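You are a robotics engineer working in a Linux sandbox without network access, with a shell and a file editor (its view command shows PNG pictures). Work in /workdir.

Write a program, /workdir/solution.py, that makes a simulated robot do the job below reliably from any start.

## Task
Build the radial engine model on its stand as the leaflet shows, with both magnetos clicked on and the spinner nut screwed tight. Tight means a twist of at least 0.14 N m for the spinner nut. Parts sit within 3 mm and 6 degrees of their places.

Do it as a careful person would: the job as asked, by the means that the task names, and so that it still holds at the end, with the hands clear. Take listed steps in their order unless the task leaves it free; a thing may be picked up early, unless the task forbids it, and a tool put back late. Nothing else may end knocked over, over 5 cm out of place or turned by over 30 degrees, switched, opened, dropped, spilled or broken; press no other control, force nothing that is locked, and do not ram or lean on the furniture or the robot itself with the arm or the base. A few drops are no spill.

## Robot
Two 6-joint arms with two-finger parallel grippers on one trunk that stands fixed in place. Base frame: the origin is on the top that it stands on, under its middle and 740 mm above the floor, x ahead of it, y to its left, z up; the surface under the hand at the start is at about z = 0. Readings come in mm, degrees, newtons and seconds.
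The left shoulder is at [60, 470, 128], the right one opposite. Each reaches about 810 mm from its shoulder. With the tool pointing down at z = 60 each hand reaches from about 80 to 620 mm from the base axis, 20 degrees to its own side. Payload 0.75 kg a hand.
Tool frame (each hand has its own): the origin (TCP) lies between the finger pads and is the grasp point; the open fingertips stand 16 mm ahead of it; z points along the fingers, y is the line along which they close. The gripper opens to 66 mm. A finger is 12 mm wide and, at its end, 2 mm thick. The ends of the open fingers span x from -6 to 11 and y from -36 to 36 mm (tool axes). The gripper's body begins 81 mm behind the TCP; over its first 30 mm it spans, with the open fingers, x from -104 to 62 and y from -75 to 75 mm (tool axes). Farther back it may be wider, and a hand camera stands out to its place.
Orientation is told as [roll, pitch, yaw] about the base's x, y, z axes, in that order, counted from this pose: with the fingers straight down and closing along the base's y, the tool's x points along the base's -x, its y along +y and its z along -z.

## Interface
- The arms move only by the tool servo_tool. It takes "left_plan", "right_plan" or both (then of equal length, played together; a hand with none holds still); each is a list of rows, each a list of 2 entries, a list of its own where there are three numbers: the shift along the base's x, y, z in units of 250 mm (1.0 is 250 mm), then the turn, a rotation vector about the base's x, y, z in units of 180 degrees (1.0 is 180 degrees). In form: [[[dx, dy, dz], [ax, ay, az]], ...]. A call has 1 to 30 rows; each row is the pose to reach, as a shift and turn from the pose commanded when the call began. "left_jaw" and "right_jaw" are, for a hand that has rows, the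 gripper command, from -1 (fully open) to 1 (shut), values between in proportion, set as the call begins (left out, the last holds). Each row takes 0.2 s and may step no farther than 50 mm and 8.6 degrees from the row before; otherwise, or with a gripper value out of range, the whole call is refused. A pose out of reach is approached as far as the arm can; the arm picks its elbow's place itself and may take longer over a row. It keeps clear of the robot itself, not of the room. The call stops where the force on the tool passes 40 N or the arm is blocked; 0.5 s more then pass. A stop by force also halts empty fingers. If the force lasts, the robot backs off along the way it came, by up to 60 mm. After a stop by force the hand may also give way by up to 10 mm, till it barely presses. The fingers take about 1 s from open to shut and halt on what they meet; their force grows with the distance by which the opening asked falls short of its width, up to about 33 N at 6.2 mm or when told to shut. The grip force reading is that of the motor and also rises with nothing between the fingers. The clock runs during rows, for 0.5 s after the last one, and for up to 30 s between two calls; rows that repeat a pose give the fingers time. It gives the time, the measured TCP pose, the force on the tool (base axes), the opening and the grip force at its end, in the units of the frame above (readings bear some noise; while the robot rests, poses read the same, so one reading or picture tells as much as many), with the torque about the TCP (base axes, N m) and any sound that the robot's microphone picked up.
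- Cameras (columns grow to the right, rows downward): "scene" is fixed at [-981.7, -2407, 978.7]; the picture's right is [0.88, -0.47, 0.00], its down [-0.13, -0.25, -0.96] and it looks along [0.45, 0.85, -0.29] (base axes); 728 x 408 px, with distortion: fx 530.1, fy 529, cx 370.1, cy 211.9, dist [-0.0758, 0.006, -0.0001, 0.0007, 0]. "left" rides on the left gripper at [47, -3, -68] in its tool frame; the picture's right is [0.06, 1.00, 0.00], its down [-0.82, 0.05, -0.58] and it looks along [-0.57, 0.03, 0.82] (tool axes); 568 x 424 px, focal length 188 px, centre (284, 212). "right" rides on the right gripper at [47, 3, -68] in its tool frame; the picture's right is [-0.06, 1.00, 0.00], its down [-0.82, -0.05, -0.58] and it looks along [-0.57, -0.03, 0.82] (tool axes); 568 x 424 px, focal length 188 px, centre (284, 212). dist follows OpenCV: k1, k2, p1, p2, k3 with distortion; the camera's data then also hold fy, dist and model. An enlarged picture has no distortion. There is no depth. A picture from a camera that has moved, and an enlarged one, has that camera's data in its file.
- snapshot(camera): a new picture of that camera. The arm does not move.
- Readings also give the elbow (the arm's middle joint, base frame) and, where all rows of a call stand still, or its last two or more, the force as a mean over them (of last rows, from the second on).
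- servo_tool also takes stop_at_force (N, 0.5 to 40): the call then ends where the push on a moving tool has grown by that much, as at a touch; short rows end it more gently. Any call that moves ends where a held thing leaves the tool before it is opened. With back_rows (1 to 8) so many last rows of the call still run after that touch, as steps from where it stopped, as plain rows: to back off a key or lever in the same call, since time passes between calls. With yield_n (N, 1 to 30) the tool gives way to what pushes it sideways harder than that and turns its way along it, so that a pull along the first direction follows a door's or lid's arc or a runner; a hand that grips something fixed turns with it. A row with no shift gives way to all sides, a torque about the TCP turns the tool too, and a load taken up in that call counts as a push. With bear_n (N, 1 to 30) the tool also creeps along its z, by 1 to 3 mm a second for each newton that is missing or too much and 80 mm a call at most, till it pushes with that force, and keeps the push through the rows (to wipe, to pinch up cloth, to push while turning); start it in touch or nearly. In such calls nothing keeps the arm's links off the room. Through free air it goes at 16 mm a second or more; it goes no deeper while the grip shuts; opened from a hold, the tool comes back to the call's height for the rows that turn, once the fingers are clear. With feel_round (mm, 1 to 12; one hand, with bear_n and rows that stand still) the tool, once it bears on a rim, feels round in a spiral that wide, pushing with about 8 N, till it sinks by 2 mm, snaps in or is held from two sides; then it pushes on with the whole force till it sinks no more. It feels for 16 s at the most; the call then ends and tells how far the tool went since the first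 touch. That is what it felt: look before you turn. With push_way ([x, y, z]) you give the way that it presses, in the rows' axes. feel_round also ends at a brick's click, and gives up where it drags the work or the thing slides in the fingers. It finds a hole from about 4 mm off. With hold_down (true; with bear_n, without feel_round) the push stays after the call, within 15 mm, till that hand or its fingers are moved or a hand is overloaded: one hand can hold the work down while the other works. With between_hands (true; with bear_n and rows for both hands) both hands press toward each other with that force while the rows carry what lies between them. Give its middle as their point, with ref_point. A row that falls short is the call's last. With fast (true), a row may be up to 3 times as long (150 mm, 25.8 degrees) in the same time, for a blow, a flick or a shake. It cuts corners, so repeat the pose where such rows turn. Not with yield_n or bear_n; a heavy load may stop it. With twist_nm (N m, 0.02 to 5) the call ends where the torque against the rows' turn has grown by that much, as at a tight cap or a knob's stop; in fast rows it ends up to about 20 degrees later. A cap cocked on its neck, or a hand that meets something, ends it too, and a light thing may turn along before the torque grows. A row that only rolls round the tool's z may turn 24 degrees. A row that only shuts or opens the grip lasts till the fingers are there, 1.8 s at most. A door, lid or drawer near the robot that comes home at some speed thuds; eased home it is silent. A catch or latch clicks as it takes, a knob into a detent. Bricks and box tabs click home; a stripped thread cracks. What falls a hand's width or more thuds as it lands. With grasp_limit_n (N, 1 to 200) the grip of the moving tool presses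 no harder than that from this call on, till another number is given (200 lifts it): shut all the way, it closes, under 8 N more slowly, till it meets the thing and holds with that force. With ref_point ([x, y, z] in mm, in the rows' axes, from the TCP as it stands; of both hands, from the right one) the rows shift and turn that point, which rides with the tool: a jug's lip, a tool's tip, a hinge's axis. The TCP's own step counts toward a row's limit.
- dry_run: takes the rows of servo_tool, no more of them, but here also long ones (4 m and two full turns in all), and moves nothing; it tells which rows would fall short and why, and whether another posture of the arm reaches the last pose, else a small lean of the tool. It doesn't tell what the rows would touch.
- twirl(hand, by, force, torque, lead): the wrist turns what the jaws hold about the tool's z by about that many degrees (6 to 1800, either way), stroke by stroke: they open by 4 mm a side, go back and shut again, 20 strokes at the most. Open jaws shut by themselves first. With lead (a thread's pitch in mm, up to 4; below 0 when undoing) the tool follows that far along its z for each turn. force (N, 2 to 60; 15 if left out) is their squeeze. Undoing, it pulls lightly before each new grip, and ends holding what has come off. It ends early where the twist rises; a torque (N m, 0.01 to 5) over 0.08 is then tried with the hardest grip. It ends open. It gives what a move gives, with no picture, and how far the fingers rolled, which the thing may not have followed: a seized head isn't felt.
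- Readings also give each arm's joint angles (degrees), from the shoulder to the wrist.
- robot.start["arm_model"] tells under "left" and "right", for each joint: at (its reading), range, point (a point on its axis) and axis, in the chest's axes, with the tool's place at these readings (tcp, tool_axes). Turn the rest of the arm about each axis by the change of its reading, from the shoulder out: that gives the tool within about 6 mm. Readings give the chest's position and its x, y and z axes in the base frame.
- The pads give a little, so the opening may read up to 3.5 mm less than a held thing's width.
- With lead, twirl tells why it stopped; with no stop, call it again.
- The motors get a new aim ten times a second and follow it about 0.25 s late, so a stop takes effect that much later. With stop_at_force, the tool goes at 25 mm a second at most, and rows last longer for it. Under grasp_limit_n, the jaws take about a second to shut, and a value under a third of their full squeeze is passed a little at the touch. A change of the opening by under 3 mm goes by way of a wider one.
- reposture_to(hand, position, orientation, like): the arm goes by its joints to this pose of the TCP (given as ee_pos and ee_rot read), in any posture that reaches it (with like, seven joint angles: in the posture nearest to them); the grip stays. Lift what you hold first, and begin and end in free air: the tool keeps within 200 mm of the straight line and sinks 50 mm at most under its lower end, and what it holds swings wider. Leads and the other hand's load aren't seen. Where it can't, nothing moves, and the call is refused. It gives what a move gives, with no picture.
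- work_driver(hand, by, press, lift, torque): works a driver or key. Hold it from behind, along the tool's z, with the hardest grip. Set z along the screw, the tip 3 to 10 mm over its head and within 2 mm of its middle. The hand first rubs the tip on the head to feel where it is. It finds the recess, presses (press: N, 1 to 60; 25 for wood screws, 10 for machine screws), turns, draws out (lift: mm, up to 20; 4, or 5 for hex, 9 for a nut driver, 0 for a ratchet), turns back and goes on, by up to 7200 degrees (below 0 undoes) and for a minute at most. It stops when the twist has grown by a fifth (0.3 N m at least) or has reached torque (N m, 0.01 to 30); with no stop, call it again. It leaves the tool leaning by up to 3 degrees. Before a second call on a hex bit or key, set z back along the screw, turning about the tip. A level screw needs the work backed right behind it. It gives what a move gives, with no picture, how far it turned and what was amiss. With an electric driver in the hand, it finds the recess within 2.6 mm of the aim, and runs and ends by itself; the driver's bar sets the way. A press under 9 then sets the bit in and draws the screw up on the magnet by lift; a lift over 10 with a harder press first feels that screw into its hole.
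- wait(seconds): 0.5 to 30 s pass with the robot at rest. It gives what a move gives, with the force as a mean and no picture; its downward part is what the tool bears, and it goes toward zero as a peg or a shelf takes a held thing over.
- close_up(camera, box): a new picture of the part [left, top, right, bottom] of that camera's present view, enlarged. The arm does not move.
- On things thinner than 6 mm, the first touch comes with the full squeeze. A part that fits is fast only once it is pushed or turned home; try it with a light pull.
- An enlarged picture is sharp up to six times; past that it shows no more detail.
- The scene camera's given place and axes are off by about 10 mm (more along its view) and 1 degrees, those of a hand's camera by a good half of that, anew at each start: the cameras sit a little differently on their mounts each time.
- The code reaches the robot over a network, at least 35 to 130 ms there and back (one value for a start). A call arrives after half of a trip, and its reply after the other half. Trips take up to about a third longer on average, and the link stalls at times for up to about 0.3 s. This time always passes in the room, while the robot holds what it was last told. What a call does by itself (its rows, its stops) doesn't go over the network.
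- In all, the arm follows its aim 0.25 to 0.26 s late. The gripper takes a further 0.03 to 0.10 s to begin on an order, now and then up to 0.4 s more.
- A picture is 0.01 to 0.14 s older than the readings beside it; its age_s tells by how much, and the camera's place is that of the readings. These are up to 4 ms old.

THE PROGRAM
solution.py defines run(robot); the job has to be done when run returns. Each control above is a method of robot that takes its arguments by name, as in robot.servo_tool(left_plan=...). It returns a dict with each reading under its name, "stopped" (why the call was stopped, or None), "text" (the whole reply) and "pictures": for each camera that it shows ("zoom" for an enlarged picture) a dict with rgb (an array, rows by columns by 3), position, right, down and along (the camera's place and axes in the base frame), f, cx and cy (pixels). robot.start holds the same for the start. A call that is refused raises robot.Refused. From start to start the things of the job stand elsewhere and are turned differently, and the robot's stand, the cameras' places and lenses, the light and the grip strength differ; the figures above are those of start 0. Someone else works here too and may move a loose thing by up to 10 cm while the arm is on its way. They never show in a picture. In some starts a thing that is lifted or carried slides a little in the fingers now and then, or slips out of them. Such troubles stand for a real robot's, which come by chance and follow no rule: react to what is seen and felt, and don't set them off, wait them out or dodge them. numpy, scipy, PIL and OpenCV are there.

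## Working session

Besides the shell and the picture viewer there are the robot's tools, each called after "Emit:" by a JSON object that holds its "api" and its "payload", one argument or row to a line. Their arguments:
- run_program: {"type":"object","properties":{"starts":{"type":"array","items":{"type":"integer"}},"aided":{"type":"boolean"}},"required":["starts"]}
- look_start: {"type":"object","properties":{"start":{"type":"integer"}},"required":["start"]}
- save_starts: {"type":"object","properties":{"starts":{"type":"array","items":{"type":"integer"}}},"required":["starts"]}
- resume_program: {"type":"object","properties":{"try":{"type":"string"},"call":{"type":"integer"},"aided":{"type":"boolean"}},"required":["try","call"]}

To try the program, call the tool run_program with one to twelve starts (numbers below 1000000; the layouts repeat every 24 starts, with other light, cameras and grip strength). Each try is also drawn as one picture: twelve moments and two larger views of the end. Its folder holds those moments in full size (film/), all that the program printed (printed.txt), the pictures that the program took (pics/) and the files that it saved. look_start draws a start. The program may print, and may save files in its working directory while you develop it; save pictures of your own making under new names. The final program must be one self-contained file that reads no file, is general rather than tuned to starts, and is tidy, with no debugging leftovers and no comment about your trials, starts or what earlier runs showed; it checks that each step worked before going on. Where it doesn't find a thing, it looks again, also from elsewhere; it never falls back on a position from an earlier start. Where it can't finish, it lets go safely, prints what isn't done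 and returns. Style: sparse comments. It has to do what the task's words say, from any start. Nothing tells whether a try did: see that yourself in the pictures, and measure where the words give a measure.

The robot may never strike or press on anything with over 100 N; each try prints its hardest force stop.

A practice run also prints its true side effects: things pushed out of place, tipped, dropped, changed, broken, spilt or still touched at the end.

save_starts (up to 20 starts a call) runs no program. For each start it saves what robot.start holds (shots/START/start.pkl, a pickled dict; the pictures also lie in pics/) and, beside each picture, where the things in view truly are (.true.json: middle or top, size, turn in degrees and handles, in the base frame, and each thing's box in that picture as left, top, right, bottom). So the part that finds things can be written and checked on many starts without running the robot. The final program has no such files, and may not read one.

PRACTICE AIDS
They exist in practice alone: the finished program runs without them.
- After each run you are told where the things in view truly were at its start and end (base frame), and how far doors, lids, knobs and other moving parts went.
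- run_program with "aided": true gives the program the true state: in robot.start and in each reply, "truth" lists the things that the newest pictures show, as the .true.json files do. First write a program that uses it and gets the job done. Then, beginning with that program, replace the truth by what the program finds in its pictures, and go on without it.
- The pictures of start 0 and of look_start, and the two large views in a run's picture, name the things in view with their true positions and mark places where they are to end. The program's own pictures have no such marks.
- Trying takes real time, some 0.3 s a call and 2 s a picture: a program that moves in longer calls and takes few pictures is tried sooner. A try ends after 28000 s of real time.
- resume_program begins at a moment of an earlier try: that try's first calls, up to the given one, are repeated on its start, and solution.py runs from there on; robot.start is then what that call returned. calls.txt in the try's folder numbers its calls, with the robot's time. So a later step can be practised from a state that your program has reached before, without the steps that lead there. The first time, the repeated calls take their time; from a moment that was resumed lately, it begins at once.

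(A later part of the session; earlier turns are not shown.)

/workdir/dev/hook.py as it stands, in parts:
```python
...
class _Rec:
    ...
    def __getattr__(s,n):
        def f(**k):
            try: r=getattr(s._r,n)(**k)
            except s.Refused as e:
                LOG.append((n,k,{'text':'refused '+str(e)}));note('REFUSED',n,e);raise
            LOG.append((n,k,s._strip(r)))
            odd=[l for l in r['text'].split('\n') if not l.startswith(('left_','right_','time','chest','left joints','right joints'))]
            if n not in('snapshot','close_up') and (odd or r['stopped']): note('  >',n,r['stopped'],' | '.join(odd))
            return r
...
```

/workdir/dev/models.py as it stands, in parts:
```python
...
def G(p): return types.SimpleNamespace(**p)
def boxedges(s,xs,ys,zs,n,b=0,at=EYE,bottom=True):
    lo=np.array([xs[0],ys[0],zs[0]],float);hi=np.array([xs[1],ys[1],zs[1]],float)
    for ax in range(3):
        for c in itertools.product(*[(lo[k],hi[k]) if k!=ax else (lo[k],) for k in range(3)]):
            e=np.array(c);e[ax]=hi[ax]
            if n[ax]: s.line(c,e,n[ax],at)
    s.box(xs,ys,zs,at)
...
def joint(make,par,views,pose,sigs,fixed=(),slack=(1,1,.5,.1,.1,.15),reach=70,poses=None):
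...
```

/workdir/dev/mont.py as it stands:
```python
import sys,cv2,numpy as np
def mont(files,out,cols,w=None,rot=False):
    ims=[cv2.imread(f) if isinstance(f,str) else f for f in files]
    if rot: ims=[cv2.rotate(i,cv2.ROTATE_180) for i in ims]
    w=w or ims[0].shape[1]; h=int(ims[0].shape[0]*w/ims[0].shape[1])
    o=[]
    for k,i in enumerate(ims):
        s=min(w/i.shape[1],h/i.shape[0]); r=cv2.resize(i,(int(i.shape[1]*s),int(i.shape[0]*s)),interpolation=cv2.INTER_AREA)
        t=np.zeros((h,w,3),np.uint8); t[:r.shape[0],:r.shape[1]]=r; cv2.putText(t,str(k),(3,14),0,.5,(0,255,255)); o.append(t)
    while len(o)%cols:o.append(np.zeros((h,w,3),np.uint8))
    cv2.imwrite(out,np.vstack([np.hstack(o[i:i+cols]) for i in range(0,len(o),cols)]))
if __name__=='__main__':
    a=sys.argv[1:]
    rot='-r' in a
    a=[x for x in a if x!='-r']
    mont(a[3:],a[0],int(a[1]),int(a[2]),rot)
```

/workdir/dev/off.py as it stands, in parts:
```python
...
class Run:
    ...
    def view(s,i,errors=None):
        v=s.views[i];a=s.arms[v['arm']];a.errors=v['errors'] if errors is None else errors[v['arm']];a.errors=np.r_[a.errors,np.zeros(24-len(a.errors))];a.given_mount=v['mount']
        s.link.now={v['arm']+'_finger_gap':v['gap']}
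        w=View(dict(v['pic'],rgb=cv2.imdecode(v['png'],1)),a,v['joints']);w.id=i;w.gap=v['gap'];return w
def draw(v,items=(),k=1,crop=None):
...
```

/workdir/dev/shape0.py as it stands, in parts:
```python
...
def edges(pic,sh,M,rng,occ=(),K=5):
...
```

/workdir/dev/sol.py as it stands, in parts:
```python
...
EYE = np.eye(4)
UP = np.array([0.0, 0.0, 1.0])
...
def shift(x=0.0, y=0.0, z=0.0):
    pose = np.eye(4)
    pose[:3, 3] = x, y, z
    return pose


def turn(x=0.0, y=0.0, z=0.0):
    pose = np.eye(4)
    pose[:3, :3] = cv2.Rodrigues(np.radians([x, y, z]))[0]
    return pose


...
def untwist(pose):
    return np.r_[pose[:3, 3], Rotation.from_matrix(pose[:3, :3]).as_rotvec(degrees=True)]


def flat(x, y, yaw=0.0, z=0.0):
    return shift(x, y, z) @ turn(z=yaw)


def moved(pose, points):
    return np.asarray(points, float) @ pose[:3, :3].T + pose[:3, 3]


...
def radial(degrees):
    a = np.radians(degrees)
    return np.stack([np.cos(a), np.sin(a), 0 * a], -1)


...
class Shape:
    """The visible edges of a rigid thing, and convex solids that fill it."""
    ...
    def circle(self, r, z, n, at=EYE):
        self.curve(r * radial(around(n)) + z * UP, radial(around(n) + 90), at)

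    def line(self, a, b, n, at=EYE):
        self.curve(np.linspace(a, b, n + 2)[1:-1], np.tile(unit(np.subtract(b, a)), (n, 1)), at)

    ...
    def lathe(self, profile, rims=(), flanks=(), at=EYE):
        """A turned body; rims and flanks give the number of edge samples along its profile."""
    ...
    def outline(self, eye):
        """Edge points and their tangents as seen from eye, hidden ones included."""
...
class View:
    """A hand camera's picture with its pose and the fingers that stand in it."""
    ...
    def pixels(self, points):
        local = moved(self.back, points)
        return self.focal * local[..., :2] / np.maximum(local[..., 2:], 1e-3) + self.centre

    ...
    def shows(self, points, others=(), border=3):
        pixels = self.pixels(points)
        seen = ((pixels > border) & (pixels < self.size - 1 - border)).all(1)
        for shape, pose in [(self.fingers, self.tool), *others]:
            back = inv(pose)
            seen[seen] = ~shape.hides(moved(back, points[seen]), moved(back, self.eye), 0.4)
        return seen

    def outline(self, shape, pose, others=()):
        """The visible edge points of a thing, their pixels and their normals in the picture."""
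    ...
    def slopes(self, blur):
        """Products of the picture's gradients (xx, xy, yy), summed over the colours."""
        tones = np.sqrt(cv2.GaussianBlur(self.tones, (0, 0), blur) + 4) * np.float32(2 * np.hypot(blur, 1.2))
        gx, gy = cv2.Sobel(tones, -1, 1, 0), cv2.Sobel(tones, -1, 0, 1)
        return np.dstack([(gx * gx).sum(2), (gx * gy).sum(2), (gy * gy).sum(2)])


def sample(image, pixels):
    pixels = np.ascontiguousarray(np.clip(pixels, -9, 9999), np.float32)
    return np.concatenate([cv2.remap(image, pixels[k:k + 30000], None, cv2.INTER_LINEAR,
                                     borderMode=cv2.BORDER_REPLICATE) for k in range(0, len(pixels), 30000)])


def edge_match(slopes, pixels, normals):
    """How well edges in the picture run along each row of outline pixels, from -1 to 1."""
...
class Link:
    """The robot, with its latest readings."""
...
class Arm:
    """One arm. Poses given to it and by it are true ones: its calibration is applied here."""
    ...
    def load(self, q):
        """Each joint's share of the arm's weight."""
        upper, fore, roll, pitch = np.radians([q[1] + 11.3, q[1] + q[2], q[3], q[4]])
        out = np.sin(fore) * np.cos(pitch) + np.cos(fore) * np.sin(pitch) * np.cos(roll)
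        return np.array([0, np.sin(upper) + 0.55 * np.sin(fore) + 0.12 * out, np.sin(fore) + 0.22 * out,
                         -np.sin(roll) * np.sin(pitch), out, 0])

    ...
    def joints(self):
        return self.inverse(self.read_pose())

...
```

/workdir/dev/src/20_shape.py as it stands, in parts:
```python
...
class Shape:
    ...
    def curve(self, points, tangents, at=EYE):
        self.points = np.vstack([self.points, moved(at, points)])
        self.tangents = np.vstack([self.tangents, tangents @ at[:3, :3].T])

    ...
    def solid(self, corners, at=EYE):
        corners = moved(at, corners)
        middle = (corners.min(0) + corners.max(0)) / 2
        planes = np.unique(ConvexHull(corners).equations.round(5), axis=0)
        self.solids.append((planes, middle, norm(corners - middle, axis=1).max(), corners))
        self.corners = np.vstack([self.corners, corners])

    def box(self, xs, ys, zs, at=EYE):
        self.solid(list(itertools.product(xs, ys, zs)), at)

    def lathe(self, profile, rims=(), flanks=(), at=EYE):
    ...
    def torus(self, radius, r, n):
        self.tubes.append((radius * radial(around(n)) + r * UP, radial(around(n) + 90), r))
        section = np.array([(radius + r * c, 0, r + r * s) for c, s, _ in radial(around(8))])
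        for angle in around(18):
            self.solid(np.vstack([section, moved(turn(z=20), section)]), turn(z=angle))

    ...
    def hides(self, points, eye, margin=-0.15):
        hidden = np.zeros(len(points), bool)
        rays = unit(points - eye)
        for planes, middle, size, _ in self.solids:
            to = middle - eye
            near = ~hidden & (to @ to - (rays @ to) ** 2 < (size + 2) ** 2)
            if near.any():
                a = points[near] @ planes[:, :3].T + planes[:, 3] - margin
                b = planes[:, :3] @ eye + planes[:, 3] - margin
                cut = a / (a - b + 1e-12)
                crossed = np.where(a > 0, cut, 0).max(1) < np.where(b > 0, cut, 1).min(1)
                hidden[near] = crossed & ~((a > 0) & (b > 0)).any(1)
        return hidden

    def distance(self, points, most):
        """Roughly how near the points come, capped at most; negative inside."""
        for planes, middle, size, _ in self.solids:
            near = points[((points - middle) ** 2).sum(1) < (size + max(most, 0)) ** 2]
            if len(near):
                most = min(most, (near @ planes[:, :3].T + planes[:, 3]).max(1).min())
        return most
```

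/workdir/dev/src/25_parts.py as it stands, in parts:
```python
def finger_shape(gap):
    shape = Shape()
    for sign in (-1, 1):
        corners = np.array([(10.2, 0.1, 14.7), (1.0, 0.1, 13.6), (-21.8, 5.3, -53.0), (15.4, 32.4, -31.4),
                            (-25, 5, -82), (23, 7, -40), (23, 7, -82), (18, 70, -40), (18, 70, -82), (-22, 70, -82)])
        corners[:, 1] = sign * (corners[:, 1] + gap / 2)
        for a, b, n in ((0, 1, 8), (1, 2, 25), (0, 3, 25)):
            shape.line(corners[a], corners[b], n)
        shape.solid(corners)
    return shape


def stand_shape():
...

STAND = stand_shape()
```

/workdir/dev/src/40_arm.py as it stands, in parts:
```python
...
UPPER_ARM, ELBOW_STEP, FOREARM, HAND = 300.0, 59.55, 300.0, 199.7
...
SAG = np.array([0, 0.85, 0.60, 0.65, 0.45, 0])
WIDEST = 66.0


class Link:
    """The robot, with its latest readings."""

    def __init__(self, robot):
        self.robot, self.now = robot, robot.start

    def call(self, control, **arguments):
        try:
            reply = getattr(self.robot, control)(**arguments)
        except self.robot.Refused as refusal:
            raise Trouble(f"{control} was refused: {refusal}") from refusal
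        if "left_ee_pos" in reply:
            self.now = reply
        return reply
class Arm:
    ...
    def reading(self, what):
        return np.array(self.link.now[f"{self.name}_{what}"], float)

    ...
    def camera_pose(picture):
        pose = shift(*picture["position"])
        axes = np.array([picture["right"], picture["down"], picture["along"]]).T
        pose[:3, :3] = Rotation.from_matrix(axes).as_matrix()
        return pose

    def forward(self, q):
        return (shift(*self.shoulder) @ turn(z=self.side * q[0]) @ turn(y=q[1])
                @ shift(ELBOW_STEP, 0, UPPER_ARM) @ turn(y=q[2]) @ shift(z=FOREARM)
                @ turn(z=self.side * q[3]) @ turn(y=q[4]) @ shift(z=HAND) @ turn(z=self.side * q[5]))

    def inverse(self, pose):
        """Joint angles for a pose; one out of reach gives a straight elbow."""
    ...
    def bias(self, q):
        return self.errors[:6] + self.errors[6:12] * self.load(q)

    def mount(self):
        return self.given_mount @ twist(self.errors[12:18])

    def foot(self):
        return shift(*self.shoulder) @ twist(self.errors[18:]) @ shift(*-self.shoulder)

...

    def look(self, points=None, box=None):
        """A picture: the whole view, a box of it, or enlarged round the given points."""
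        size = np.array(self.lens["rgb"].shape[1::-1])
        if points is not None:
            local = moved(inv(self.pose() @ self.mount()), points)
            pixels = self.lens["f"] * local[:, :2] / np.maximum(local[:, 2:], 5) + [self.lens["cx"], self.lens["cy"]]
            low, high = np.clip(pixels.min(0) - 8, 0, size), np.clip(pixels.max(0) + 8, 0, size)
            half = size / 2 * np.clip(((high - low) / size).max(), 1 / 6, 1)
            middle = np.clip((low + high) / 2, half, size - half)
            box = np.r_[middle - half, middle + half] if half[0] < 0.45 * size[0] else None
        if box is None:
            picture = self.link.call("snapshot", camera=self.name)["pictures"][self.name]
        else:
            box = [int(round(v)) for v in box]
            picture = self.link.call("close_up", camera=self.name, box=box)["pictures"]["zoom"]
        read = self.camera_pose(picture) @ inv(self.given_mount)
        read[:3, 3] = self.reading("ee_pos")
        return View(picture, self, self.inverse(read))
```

View /workdir/dev/m.png

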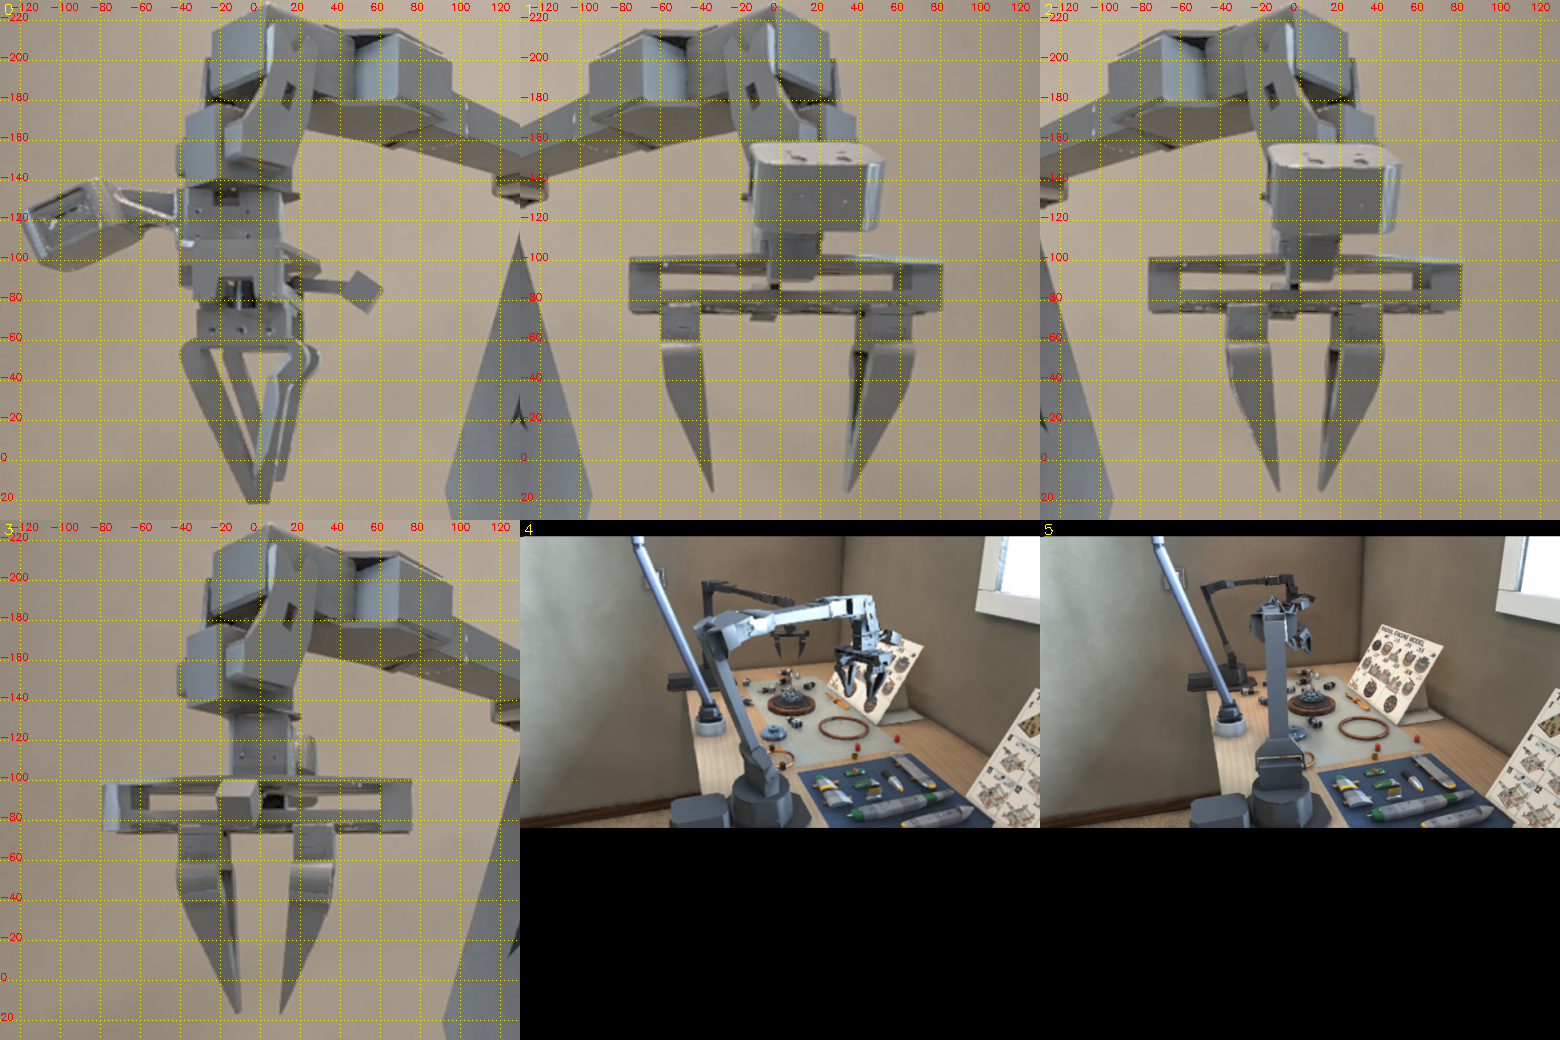

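```bash
cd /workdir/dev; cat > t.py <<'E'
from off import *
import json
ims=[]
for s in range(24):
    st=pickle.load(open(f'/workdir/shots/{s}/start.pkl','rb'));link=Link(types.SimpleNamespace(start=st));L=Arm(link,'left')
    v=View(st['pictures']['left'],L,L.joints())
    X,Y=np.meshgrid(np.arange(900,200,-5.),np.arange(1000,-200,-5.),indexing='ij');P=np.stack([X,Y,0*X],-1)
    im=(sample(v.rgb,v.pixels(P))*v.shows(P.reshape(-1,3)).reshape(X.shape+(1,)))[...,::-1].astype(np.uint8).copy()
    for y in(600,700,800):im[::3,int((1000-y)/5)]=(0,255,255)
    T=json.load(open(f'/workdir/shots/{s}/pics/000_left.true.json'))['things']
    for t in T:cv2.circle(im,(int((1000-t['centre'][1])/5),int((900-t['centre'][0])/5)),1,(0,0,255),-1)
    ims.append(im);print(s,[t['centre'][:2] for t in T if 'prop' in t['name']],max(t['centre'][1] for t in T),st['left_ee_pos'],L.joints().round(),st['right_ee_pos'])
mont(ims,'m.png',4,380)
E
python3 t.py
```

```text
0 [[454.0, 189.0]] 527.0 [367.5, 348.5, 297.8] [ 22.  -3.  81.  -0. 104.  21.] [394.7, -470.1, 201.7]
1 [[500.0, 90.0]] 432.0 [337.6, 104.0, 253.2] [ 53.  23.  53.  -0. 105.  53.] [329.0, -125.4, 219.8]
2 [[487.0, 75.0]] 545.0 [301.1, 186.4, 246.0] [50.  3. 82. -0. 95. 50.] [348.6, -45.0, 217.5]
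3 [[499.0, 129.0]] 566.0 [347.8, 231.0, 220.0] [40.  4. 87.  0. 90. 39.] [348.3, -47.0, 217.0]
4 [[471.0, -8.0]] 381.0 [326.0, 134.8, 218.7] [52. 14. 73. -0. 94. 51.] [352.7, -223.0, 219.2]
5 [[496.0, 109.0]] 502.0 [318.2, 272.0, 282.0] [ 37.  -5.  85.  -0. 101.  37.] [287.2, -9.8, 218.4]
6 [[435.0, 88.0]] 378.0 [319.3, 150.3, 219.2] [51. 11. 77.  0. 93. 51.] [315.1, -159.8, 250.6]
7 [[478.0, 70.0]] 511.0 [334.4, 252.0, 269.5] [39. -0. 83. -0. 99. 38.] [340.5, -86.6, 217.8]
8 [[465.0, 210.0]] 602.0 [354.8, 484.1, 288.2] [ -3. -11.  90.  -0. 101.  -3.] [286.4, 6.7, 216.9]
9 [[492.0, 130.0]] 433.0 [351.1, 227.3, 242.2] [40.  5. 82.  0. 95. 40.] [341.3, -83.1, 217.5]
10 [[489.0, 71.0]] 462.0 [316.3, 341.9, 306.7] [ 27. -11.  87.  -0. 105.  26.] [285.9, -17.5, 217.2]
11 [[494.0, 86.0]] 521.0 [312.6, 166.2, 269.5] [ 50.   9.  71.   0. 101.  50.] [312.6, -164.6, 288.1]
12 [[483.0, 46.0]] 442.0 [337.7, 102.9, 244.7] [ 53.  23.  55.   0. 103.  53.] [313.5, -161.0, 219.5]
13 [[471.0, 66.0]] 520.0 [314.1, 277.1, 331.2] [ 37.  -4.  74.   0. 110.  37.] [346.1, -59.7, 217.2]
14 [[469.0, 78.0]] 472.0 [387.5, 292.5, 219.6] [28.  3. 88. -0. 90. 28.] [286.6, -14.6, 217.1]
15 [[478.0, 45.0]] 473.0 [310.8, 168.1, 277.9] [ 50.   8.  70.   0. 103.  50.] [341.7, -81.3, 217.6]
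16 [[467.0, 53.0]] 476.0 [327.1, 133.6, 218.6] [52. 15. 72. -0. 94. 51.] [321.8, -142.8, 219.3]
17 [[475.0, 172.0]] 536.0 [329.5, 258.5, 248.9] [38. -2. 89.  0. 95. 38.] [287.2, -7.9, 217.2]
18 [[482.0, 69.0]] 451.0 [316.9, 156.6, 219.5] [51. 10. 79. -0. 92. 50.] [343.1, -74.6, 217.8]
19 [[490.0, 119.0]] 490.0 [326.8, 260.5, 256.4] [38. -3. 88.  0. 96. 38.] [287.0, -10.1, 218.0]
20 [[502.0, 153.0]] 503.0 [315.2, 161.5, 268.3] [ 50.  10.  70.  -0. 102.  50.] [321.4, -145.8, 273.0]
21 [[448.0, 135.0]] 458.0 [304.4, 288.0, 320.0] [ 37.  -7.  81.  -0. 108.  37.] [348.8, -47.8, 217.0]
22 [[474.0, 21.0]] 489.0 [331.3, 121.2, 219.4] [52. 18. 68.  0. 96. 52.] [262.4, -119.7, 279.2]
23 [[478.0, 96.0]] 462.0 [377.0, 310.4, 257.3] [27.  0. 84. -0. 97. 26.] [348.3, -51.5, 217.2]
```

View /workdir/dev/m.png

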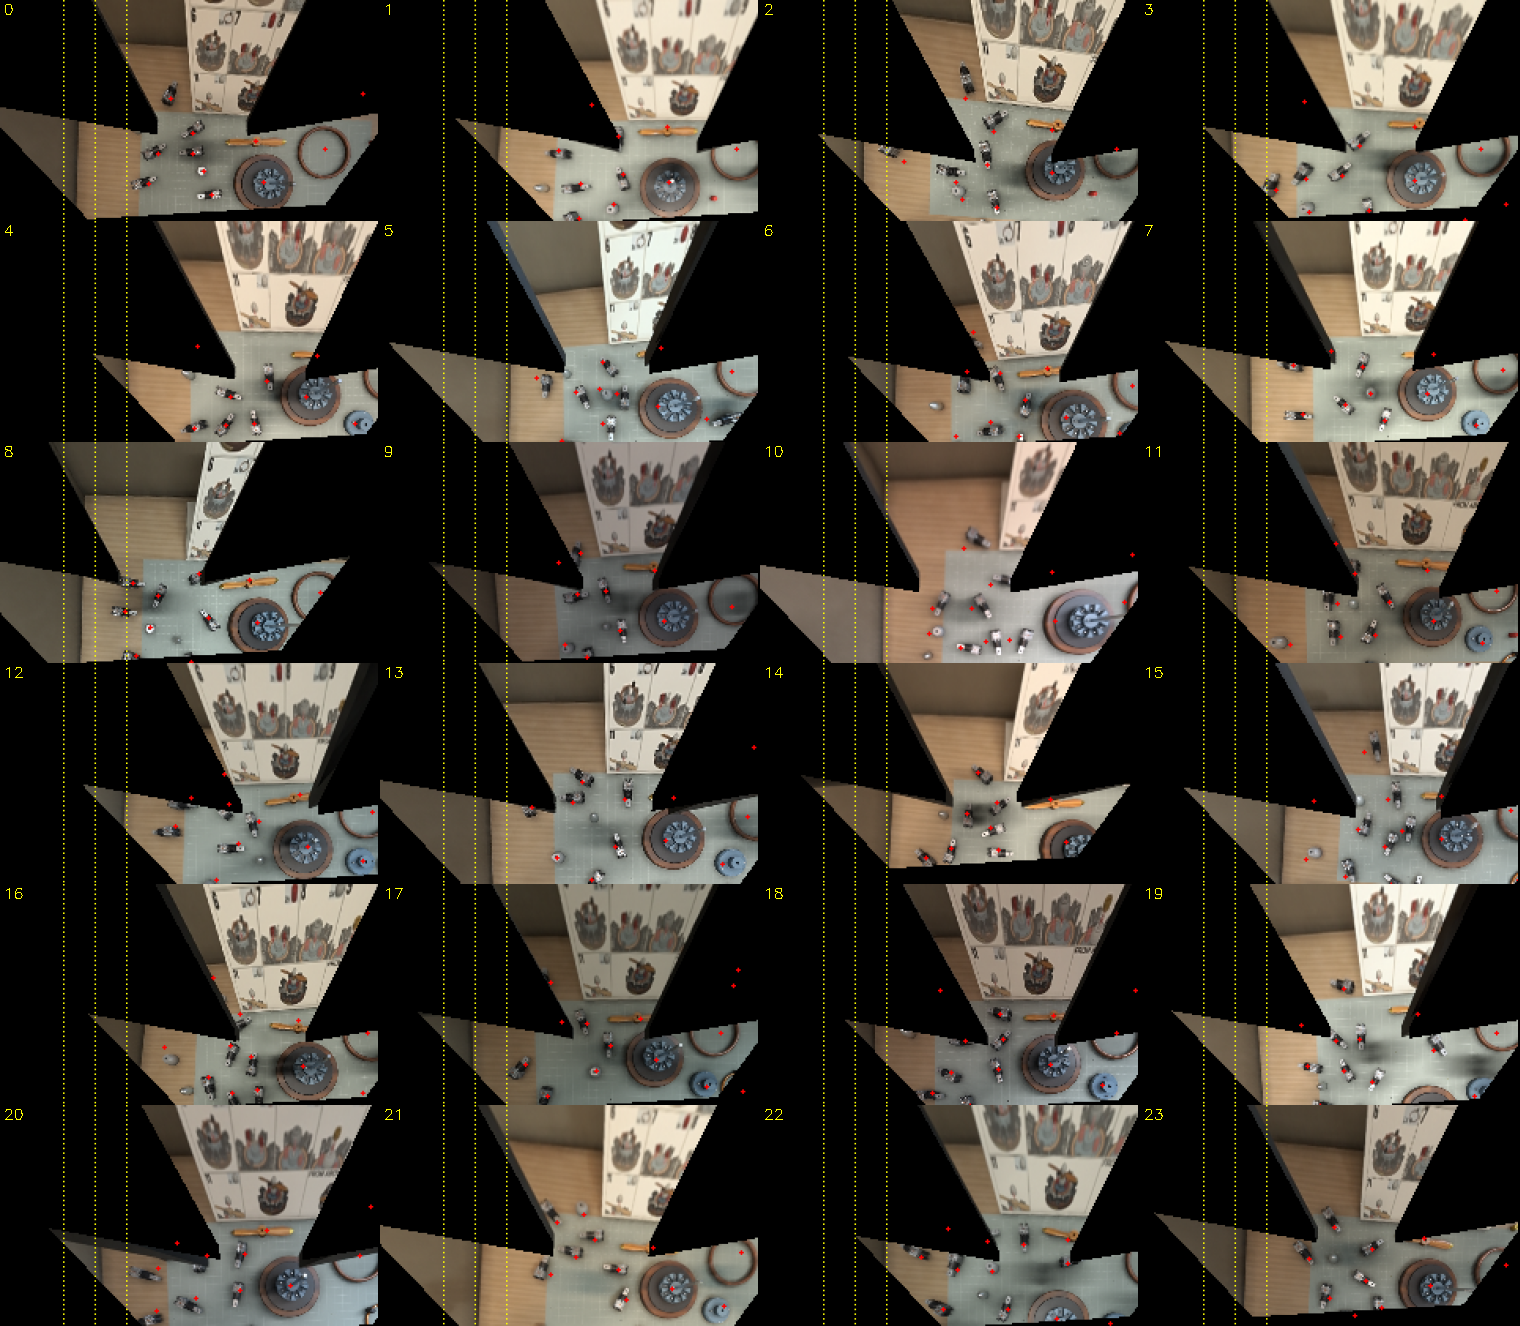

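```bash
cd /workdir/dev
cat > t.py <<'E'
from models import *
r=Run('009');V=[r.view(i) for i in r.extra['leaf']]
def leaf(p):
    g=G(p);s=Shape();A=shift(z=g.z)@turn(y=g.lean)
    C=[(0,-g.w,0),(0,g.w,0),(0,g.w,g.L),(0,-g.w,g.L)]
    for i in range(4):s.line(C[i],C[i-1],25,A)
    return s
best=[];S=[v.slopes(3) for v in V]
g=np.mgrid[500:560:4,60:150:4,0:1].reshape(3,-1).T
for lean in range(20,45,1):
  for L in range(270,340,6):
    s=leaf(dict(w=210,L=L,lean=lean,z=2));t=0
    for v,sl in zip(V,S):
        P,u,n=v.outline(s,flat(530,100));t=t+edge_match(sl,v.pixels(P+g[:,None]),n)
    best.append((t.max(),lean,L,tuple(g[t.argmax()])))
b=max(best);print(b)
par,sh,pose,P,q=joint(leaf,dict(w=210,L=b[2],lean=b[1],z=2),V,flat(*b[3]),(4,4,4,3,3,3,2,2,2,1.5,1.5),fixed=('z',),reach=4);print(par,untwist(pose),q)
ims=[draw(v,[(sh,p)]) for v,p in zip(V,P)]
r=Run('008');E=pickle.load(open('o11.pkl','rb'))[1];V=[r.view(i,E) for i in r.extra['cyl']]
def cyl(p):
    g=G(p);s=Shape();A=shift(z=g.az)
    boxedges(s,(g.t0,g.b1),(-g.tw,g.tw),(-g.tz,g.tz),(9,7,3),at=A);s.circle(g.hr,g.tz,14,A@shift(g.hx))
    s.lathe([(g.br,g.b1),(g.br,g.h0)],(30,),(8,),A@turn(y=90))
    boxedges(s,(g.h0,g.h1),(-g.hw,g.hw),(-g.az,g.hz),(5,6,5),at=A)
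    for sg in(-1,1): boxedges(s,(g.h1,g.r1),sorted((sg*g.ry0,sg*g.ry1)),(g.rz0,g.rz1),(2,2,3),at=A)
    return s
par=dict(t0=-37,b1=-14.2,tw=5.9,tz=5,hr=2.6,hx=-28.2,br=12,h0=9.2,az=12,h1=28,hw=13.3,hz=12,r1=36.3,ry0=3.2,ry1=11.8,rz0=-6,rz1=12)
par,sh,pose,P,q=joint(cyl,par,V,flat(225,269,13),(5,5,4,4,3,3,3,2,2,2,1.5,1.5,1.5),fixed=('t0',));print({k:round(float(v),2) for k,v in par.items()},q,[untwist(p) for p in P])
ims+=[draw(v,[(sh,p)]) for v,p in zip(V,P)][:6]
mont(ims,'m.png',3,568)
for s in range(24):
    st=pickle.load(open(f'/workdir/shots/{s}/start.pkl','rb'));print([(p['rgb'].shape[:2],round(p['f']),p['cx'],p['cy']) for k,p in st['pictures'].items() if k!='scene'][0],end='')
E
python3 t.py
```

```text
(2.769866, 29, 300, (532, 80, 0))
{'w': 211.41037051566542, 'L': 301.65393874823906, 'lean': 29.624749857235734, 'z': 2} [532.84  80.04   0.     0.     0.     0.25] [0.88, 0.87, 0.88]
{'t0': -37.0, 'b1': -14.24, 'tw': 5.87, 'tz': 4.84, 'hr': 2.68, 'hx': -28.2, 'br': 12.3, 'h0': 9.32, 'az': 11.63, 'h1': 27.84, 'hw': 13.24, 'hz': 12.49, 'r1': 35.97, 'ry0': 3.19, 'ry1': 11.87, 'rz0': -4.72, 'rz1': 12.84} [0.75, 0.75, 0.75, 0.7, 0.74, 0.8, 0.71] [array([225.07, 269.63,   0.1 ,  -0.  ,  -0.01,  13.01]), array([225.12, 269.63,  -0.01,   0.02,   0.01,  13.05]), array([225.17, 270.  ,   0.  ,   0.02,  -0.02,  12.87]), array([225.23, 269.57,  -0.23,  -0.  ,  -0.  ,  13.01]), array([224.94, 269.63,  -0.23,   0.01,   0.01,  12.97]), array([224.53, 269.16,  -0.05,   0.  ,  -0.01,  13.02]), array([225.51, 269.71,   0.15,  -0.01,  -0.01,  13.07])]
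((424, 568), 188, 284.0, 212.0)((424, 568), 188, 284.0, 212.0)((424, 568), 188, 284.0, 212.0)((424, 568), 188, 284.0, 212.0)((424, 568), 188, 284.0, 212.0)((424, 568), 188, 284.0, 212.0)((424, 568), 188, 284.0, 212.0)((424, 568), 188, 284.0, 212.0)((424, 568), 188, 284.0, 212.0)((424, 568), 188, 284.0, 212.0)((424, 568), 188, 284.0, 212.0)((424, 568), 188, 284.0, 212.0)((424, 568), 188, 284.0, 212.0)((424, 568), 188, 284.0, 212.0)((424, 568), 188, 284.0, 212.0)((424, 568), 188, 284.0, 212.0)((424, 568), 188, 284.0, 212.0)((424, 568), 188, 284.0, 212.0)((424, 568), 188, 284.0, 212.0)((424, 568), 188, 284.0, 212.0)((424, 568), 188, 284.0, 212.0)((424, 568), 188, 284.0, 212.0)((424, 568), 188, 284.0, 212.0)((424, 568), 188, 284.0, 212.0)
```

View /workdir/dev/m.png

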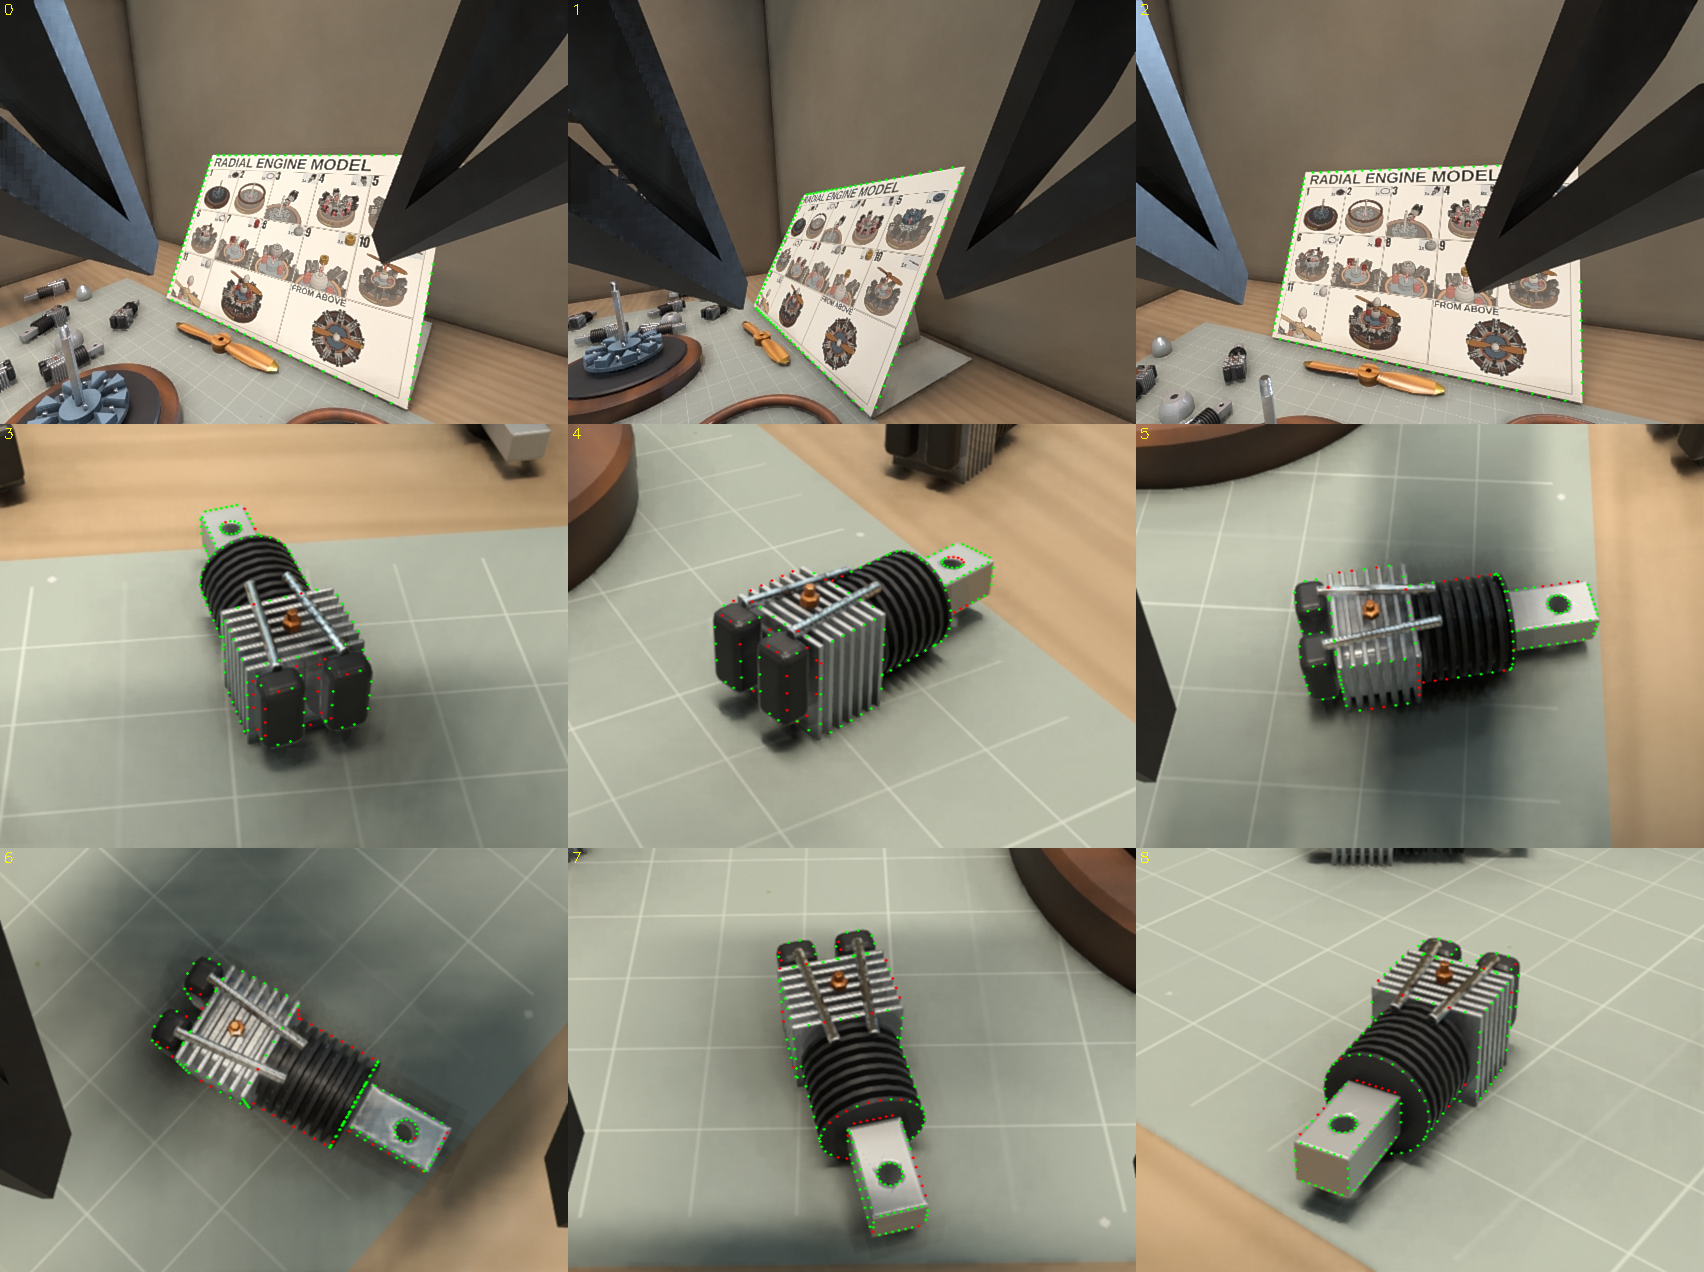

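```bash
cd /workdir/dev; python3 - <<'E'
import re
p='src/20_shape.py';s=open(p).read()
s=s.replace('''        self.solids.append((planes, middle, norm(corners - middle, axis=1).max(), corners))
        self.corners = np.vstack([self.corners, corners])

    def box(self, xs, ys, zs, at=EYE):
        self.solid(list(itertools.product(xs, ys, zs)), at)
''','''        self.solids.append((planes, middle, norm(corners - middle, axis=1).max()))
        self.corners = np.vstack([self.corners, corners])
        self.middle = (self.corners.min(0) + self.corners.max(0)) / 2
        self.size = norm(self.corners - self.middle, axis=1).max()

    def box(self, xs, ys, zs, edges=(0, 0, 0), at=EYE):
        """A block; edges gives the number of samples along its edges in x, y and z."""
        corners = list(itertools.product(xs, ys, zs))
        for a, b in itertools.combinations(corners, 2):
            differ = np.flatnonzero(np.not_equal(a, b))
            if len(differ) == 1 and edges[differ[0]]:
                self.line(a, b, edges[differ[0]], at)
        self.solid(corners, at)
''')
s=s.replace("for planes, middle, size, _ in self.solids:\n            to","for planes, middle, size in self.solids:\n            to")
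s=s[:s.index("    def distance(")]+'''    def distance(self, centres, radii, most):
        """Roughly how near the balls come, capped at most; negative inside."""
        near = norm(centres - self.middle, axis=1) - radii < self.size + most
        centres, radii = centres[near], radii[near]
        for planes, middle, size in self.solids if len(radii) else ():
            near = ((centres - middle) ** 2).sum(1) < (size + radii + max(most, 0)) ** 2
            if near.any():
                most = min(most, ((centres[near] @ planes[:, :3].T + planes[:, 3]).max(1) - radii[near]).min())
        return most
'''
open(p,'w').write(s)

p='src/25_parts.py';s=open(p).read()
s=s.replace("(10.2, 0.1, 14.7), (1.0, 0.1, 13.6), (-21.8, 5.3, -53.0), (15.4, 32.4, -31.4)","(9.3, 0, 15.15), (-0.9, 0, 15.3), (-19.2, 3.4, -51.2), (19.5, 28.6, -42.1)")
s=s.replace("(-25, 5, -82), (23, 7, -40), (23, 7, -82), (18, 70, -40), (18, 70, -82), (-22, 70, -82)","(-23, 4, -82), (25, 5, -42), (30, 6, -82), (30, 31, -45), (30, 31, -82), (-23, 31, -60)")
s=s.replace('''

STAND = stand_shape()
''','''

def stand_marks():
    """What tells the stand's front: the two key pins and the plaque."""
    shape = Shape()
    for sign in (-1, 1):
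        shape.lathe([(2, 51), (2, 55)], (10,), (3,), shift(11.5 * sign))
        end = 90.8 * radial(-90 + 22 * sign)
        shape.line(end + 3.5 * UP, end + 15.5 * UP, 6)
    angles = np.linspace(-110, -70, 8)
    for z in (3.5, 15.5):
        shape.curve(90.8 * radial(angles) + z * UP, radial(angles + 90))
    return shape


def leaflet_shape():
    shape = Shape()
    board = shift(z=2) @ turn(y=29.8)
    corners = [(0, -211.4, 0), (0, 211.4, 0), (0, 211.4, 301.6), (0, -211.4, 301.6)]
    for i in range(4):
        shape.line(corners[i], corners[i - 1], 25, board)
    shape.solid(np.vstack([moved(board, corners), list(itertools.product((0, 195), (-211.4, 211.4), (0,)))]))
    return shape


def exhaust_shape():
    shape = Shape()
    shape.torus(77.9, 5.8, 70)
    return shape


def cylinder_shape():
    shape = Shape()
    shape.box((-37, -15.3), (-5.87, 5.87), (6.8, 16.5), (10, 8, 3))
    shape.circle(2.68, 16.5, 16, shift(-28.2))
    shape.lathe([(12.3, -14.24), (12.3, 9.3)], (30,), (8,), shift(z=11.7) @ turn(y=90))
    shape.box((9.3, 27.84), (-13.24, 13.24), (0, 24.1), (5, 6, 5))
    for ys in ((3.2, 11.87), (-11.87, -3.2)):
        shape.box((27.84, 36), ys, (6.9, 24.5), (2, 2, 3))
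    shape.box((4, 32), (-7, 7), (24, 26))
    return shape


def crankcase_shape():
    shape = Shape()
    shape.lathe([(41.9, 0), (41.9, 12.3), (38.9, 15.9)], (50, 50, 50), (2,))
    shape.lathe([(16.95, 15.9), (16.95, 29.8)], (24, 36), (3,))
    shape.circle(4.24, 29.8, 14)
    for sign in (-1, 1):
        shape.lathe([(2.47, 15.9), (2.47, 22.2)], (10,), (4,), shift(28.95 * sign))
    return shape


def ignition_shape():
    shape = Shape()
    shape.torus(46.7, 3.44, 50)
    for ys in ((44.56, 57.24), (-57.24, -44.56)):
        shape.box((-6.44, 6.44), ys, (0, 19.1), (4, 4, 4))
    return shape


def magneto_shape():
    shape = Shape()
    shape.lathe([(8, 0), (8, 16.5), (5.5, 20.8)], (30, 0, 20), (8, 2))
    return shape


def gear_shape():
    shape = Shape()
    shape.lathe([(18.5, 0), (18.5, 7), (17.03, 15), (11.42, 21.7)], (36, 0, 0, 30), (3, 3, 3))
    shape.circle(4.24, 21.7, 16)
    return shape


def spacer_shape():
    shape = Shape()
    shape.lathe([(8.95, 0), (8.95, 11.9)], (30, 30), (5,))
    for z in (0, 11.9):
        shape.circle(4.26, z, 18)
    return shape


def propeller_shape():
    shape = Shape()
    shape.lathe([(13.9, 0), (13.9, 13.9)], (30, 36), (3,))
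    shape.circle(4.1, 13.9, 16)
    edge = np.array([(15, 7.45, 1.0), (35, 9.76, 3.9), (60, 11.6, 3.3), (83, 9.5, 1.85), (95, 2.95, 0.64)])
    for blade in (shift(z=7), flat(0, 0, 180, 7)):
        for side in (edge, edge * [1, -1, -1]):
            for a, b in zip(side, side[1:]):
                shape.line(a, b, 5, blade)
        shape.solid(np.vstack([edge, edge * [1, -1, -1]]), blade)
    return shape


def spinner_shape():
    shape = Shape()
    shape.lathe([(13.5, 0), (13.55, 10), (12.64, 16), (9.68, 22), (5.2, 27), (2, 28.15)], (36,), (4, 3, 3, 3, 2))
    return shape


STAND, STAND_MARKS, LEAFLET = stand_shape(), stand_marks(), leaflet_shape()
''')
open(p,'w').write(s)

p='src/40_arm.py';s=open(p).read()
s=s.replace('''    def forward(self, q):
        return (shift(*self.shoulder) @ turn(z=self.side * q[0]) @ turn(y=q[1])
                @ shift(ELBOW_STEP, 0, UPPER_ARM) @ turn(y=q[2]) @ shift(z=FOREARM)
                @ turn(z=self.side * q[3]) @ turn(y=q[4]) @ shift(z=HAND) @ turn(z=self.side * q[5]))
''','''    def links(self, q):
        upper = flat(*self.shoulder[:2], self.side * q[0], self.shoulder[2]) @ turn(y=q[1])
        fore = upper @ shift(ELBOW_STEP, 0, UPPER_ARM) @ turn(y=q[2])
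        wrist = fore @ flat(0, 0, self.side * q[3], FOREARM) @ turn(y=q[4])
        return upper, fore, wrist @ flat(0, 0, self.side * q[5], HAND)

    def forward(self, q):
        return self.links(q)[2]

    def balls(self, q, hand):
        """Balls (x, y, z, radius) that fill the arm and the given hand."""
        links = [self.foot() @ link for link in self.links(q + self.bias(q))]
        return np.vstack([np.c_[moved(link, balls[:, :3]), balls[:, 3]]
                          for link, balls in zip(links, (UPPER_BALLS, FORE_BALLS, hand))])

    def heading(self, point):
        return np.degrees(np.arctan2(point[1] - self.shoulder[1], point[0] - self.shoulder[0]))
''')
s=s.replace('''WIDEST = 66.0
''','''WIDEST = 66.0
UPPER_BALLS = np.array([(0, 0, 225, 22), (0, 0, 300, 28), (ELBOW_STEP, 0, 300, 45)])
FORE_BALLS = np.array([(0, 0, z, 30) for z in range(60, 241, 45)], float)
PALM_BALLS = np.array([(-82, 0, -120, 32), (-50, 0, -122, 20), (52, 0, -81, 15), (32, 0, -88, 10), (0, 0, -120, 32),
                       (0, 0, -160, 38), (0, 0, -200, 38),
                       *((x, y, -88, 14.5) for x in (-10, 10) for y in range(-64, 65, 16))])
FINGER_BALLS = np.array([(x, y, z, r) for xs, y, z, r in (
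    ((0, 3, 5.5, 8.4), 1.3, 14.3, 1.3), ((0, 3, 5.5, 8.2), 2.2, 10.8, 2.1), ((0, 4, 8), 3.3, 6.5, 3.1),
    ((-1, 3.5, 8), 5, 0.5, 4.5), ((-1.5, 7.5), 7.5, -8, 6.5), ((-2, 8), 10.5, -19, 9), ((-4, 10), 14, -33, 12),
    ((-8, 14), 16, -50, 13), ((-10, 10), 16, -68, 13)) for x in xs])


def hand_balls(gap):
    finger = FINGER_BALLS + [0, gap / 2, 0, 0]
    return np.vstack([PALM_BALLS, finger, finger * [1, -1, 1, 1]])
''')
a=s.index("    def look(")
s=s[:a]+'''    def look(self, points):
        """A picture, enlarged round the given points."""
        size = np.array(self.lens["rgb"].shape[1::-1])
        local = moved(inv(self.pose() @ self.mount()), points)
        pixels = self.lens["f"] * local[:, :2] / np.maximum(local[:, 2:], 5) + [self.lens["cx"], self.lens["cy"]]
        low, high = np.clip(pixels.min(0) - 8, 0, size), np.clip(pixels.max(0) + 8, 0, size)
        half = size / 2 * np.clip(((high - low) / size).max(), 1 / 6, 1)
        middle = np.clip((low + high) / 2, half, size - half)
        if half[0] < 0.45 * size[0]:
            return self.view(self.close_up(middle - half, middle + half))
        return self.view(self.link.call("snapshot", camera=self.name)["pictures"][self.name])

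    def look_wide(self):
        """The whole view at twice the sharpness, pieced together from its quarters."""
        size = np.array(self.lens["rgb"].shape[1::-1])
        quarters = [[self.close_up(size * [i, k] / 2, size * [i + 1, k + 1] / 2) for i in (0, 1)] for k in (0, 1)]
        return self.view(dict(quarters[0][0], rgb=np.vstack([np.hstack([q["rgb"] for q in row]) for row in quarters])))

    def close_up(self, low, high):
        box = [int(round(v)) for v in (*low, *high)]
        return self.link.call("close_up", camera=self.name, box=box)["pictures"]["zoom"]

    def view(self, picture):
        read = self.camera_pose(picture) @ inv(self.given_mount)
        read[:3, 3] = self.reading("ee_pos")
        return View(picture, self, self.inverse(read))
'''
open(p,'w').write(s)
s=open('hook.py').read()
s=s.replace("'left joints','right joints'","'left joints','right joints','hardest press','stops so far'")
open('hook.py','w').write(s)
E
python3 - <<'E'
import sys;sys.path.insert(0,'/workdir/dev')
from off import *
r=Run('008')
for i in (18,19,20,50,1):print(r.views[i]['pic'],r.view(i).rgb.shape,r.log[r.views[i]['call']][1])
print(r.log[r.views[18]['call']][2]['text']);print([ (l[0],l[2].get('time')) for l in r.log[40:52]])
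E
```

```text
{'position': array([262.8, 417.5, 323.6]), 'right': array([0.24, 0.97, 0.06]), 'down': array([ 0.85, -0.24,  0.47]), 'along': array([ 0.47, -0.06, -0.88]), 'f': 375.8, 'cx': 568.0, 'cy': 424.0, 'age_s': 0.034} (424, 568, 3) {'camera': 'left', 'box': [0, 0, 284, 212]}
{'position': array([262.8, 417.5, 323.6]), 'right': array([0.24, 0.97, 0.06]), 'down': array([ 0.85, -0.24,  0.47]), 'along': array([ 0.47, -0.06, -0.88]), 'f': 375.8, 'cx': 0.0, 'cy': 424.0, 'age_s': 0.028} (424, 568, 3) {'camera': 'left', 'box': [284, 0, 568, 212]}
{'position': array([262.8, 417.4, 323.6]), 'right': array([0.24, 0.97, 0.06]), 'down': array([ 0.85, -0.24,  0.47]), 'along': array([ 0.47, -0.06, -0.88]), 'f': 468.2, 'cx': 284.0, 'cy': 254.4, 'age_s': 0.035} (424, 568, 3) {'camera': 'left', 'box': [170, 110, 398, 280]}
{'position': array([228.7, 367.5, 182.7]), 'right': array([1.  , 0.  , 0.06]), 'down': array([-0.02, -0.88,  0.48]), 'along': array([ 0.05, -0.48, -0.88]), 'f': 766.1, 'cx': 282.0, 'cy': 220.2, 'age_s': 0.043} (424, 568, 3) {'camera': 'left', 'box': [215, 158, 354, 262]}
{'position': array([240. , 176.8, 319.6]), 'right': array([ 0.82,  0.58, -0.  ]), 'down': array([ 0.43, -0.6 ,  0.68]), 'along': array([ 0.39, -0.56, -0.73]), 'f': 480.0, 'cx': 192.0, 'cy': 477.6, 'age_s': 0.025} (424, 568, 3) {'camera': 'left', 'box': [209, 25, 431, 191]}
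2.00 times; it has an f, cx and cy of its own
[('servo_tool', 67.4), ('servo_tool', 69.0), ('close_up', None), ('close_up', None), ('close_up', None), ('servo_tool', 71.7), ('close_up', None), ('close_up', None), ('close_up', None), ('servo_tool', 74.7), ('close_up', None), ('close_up', None)]
```

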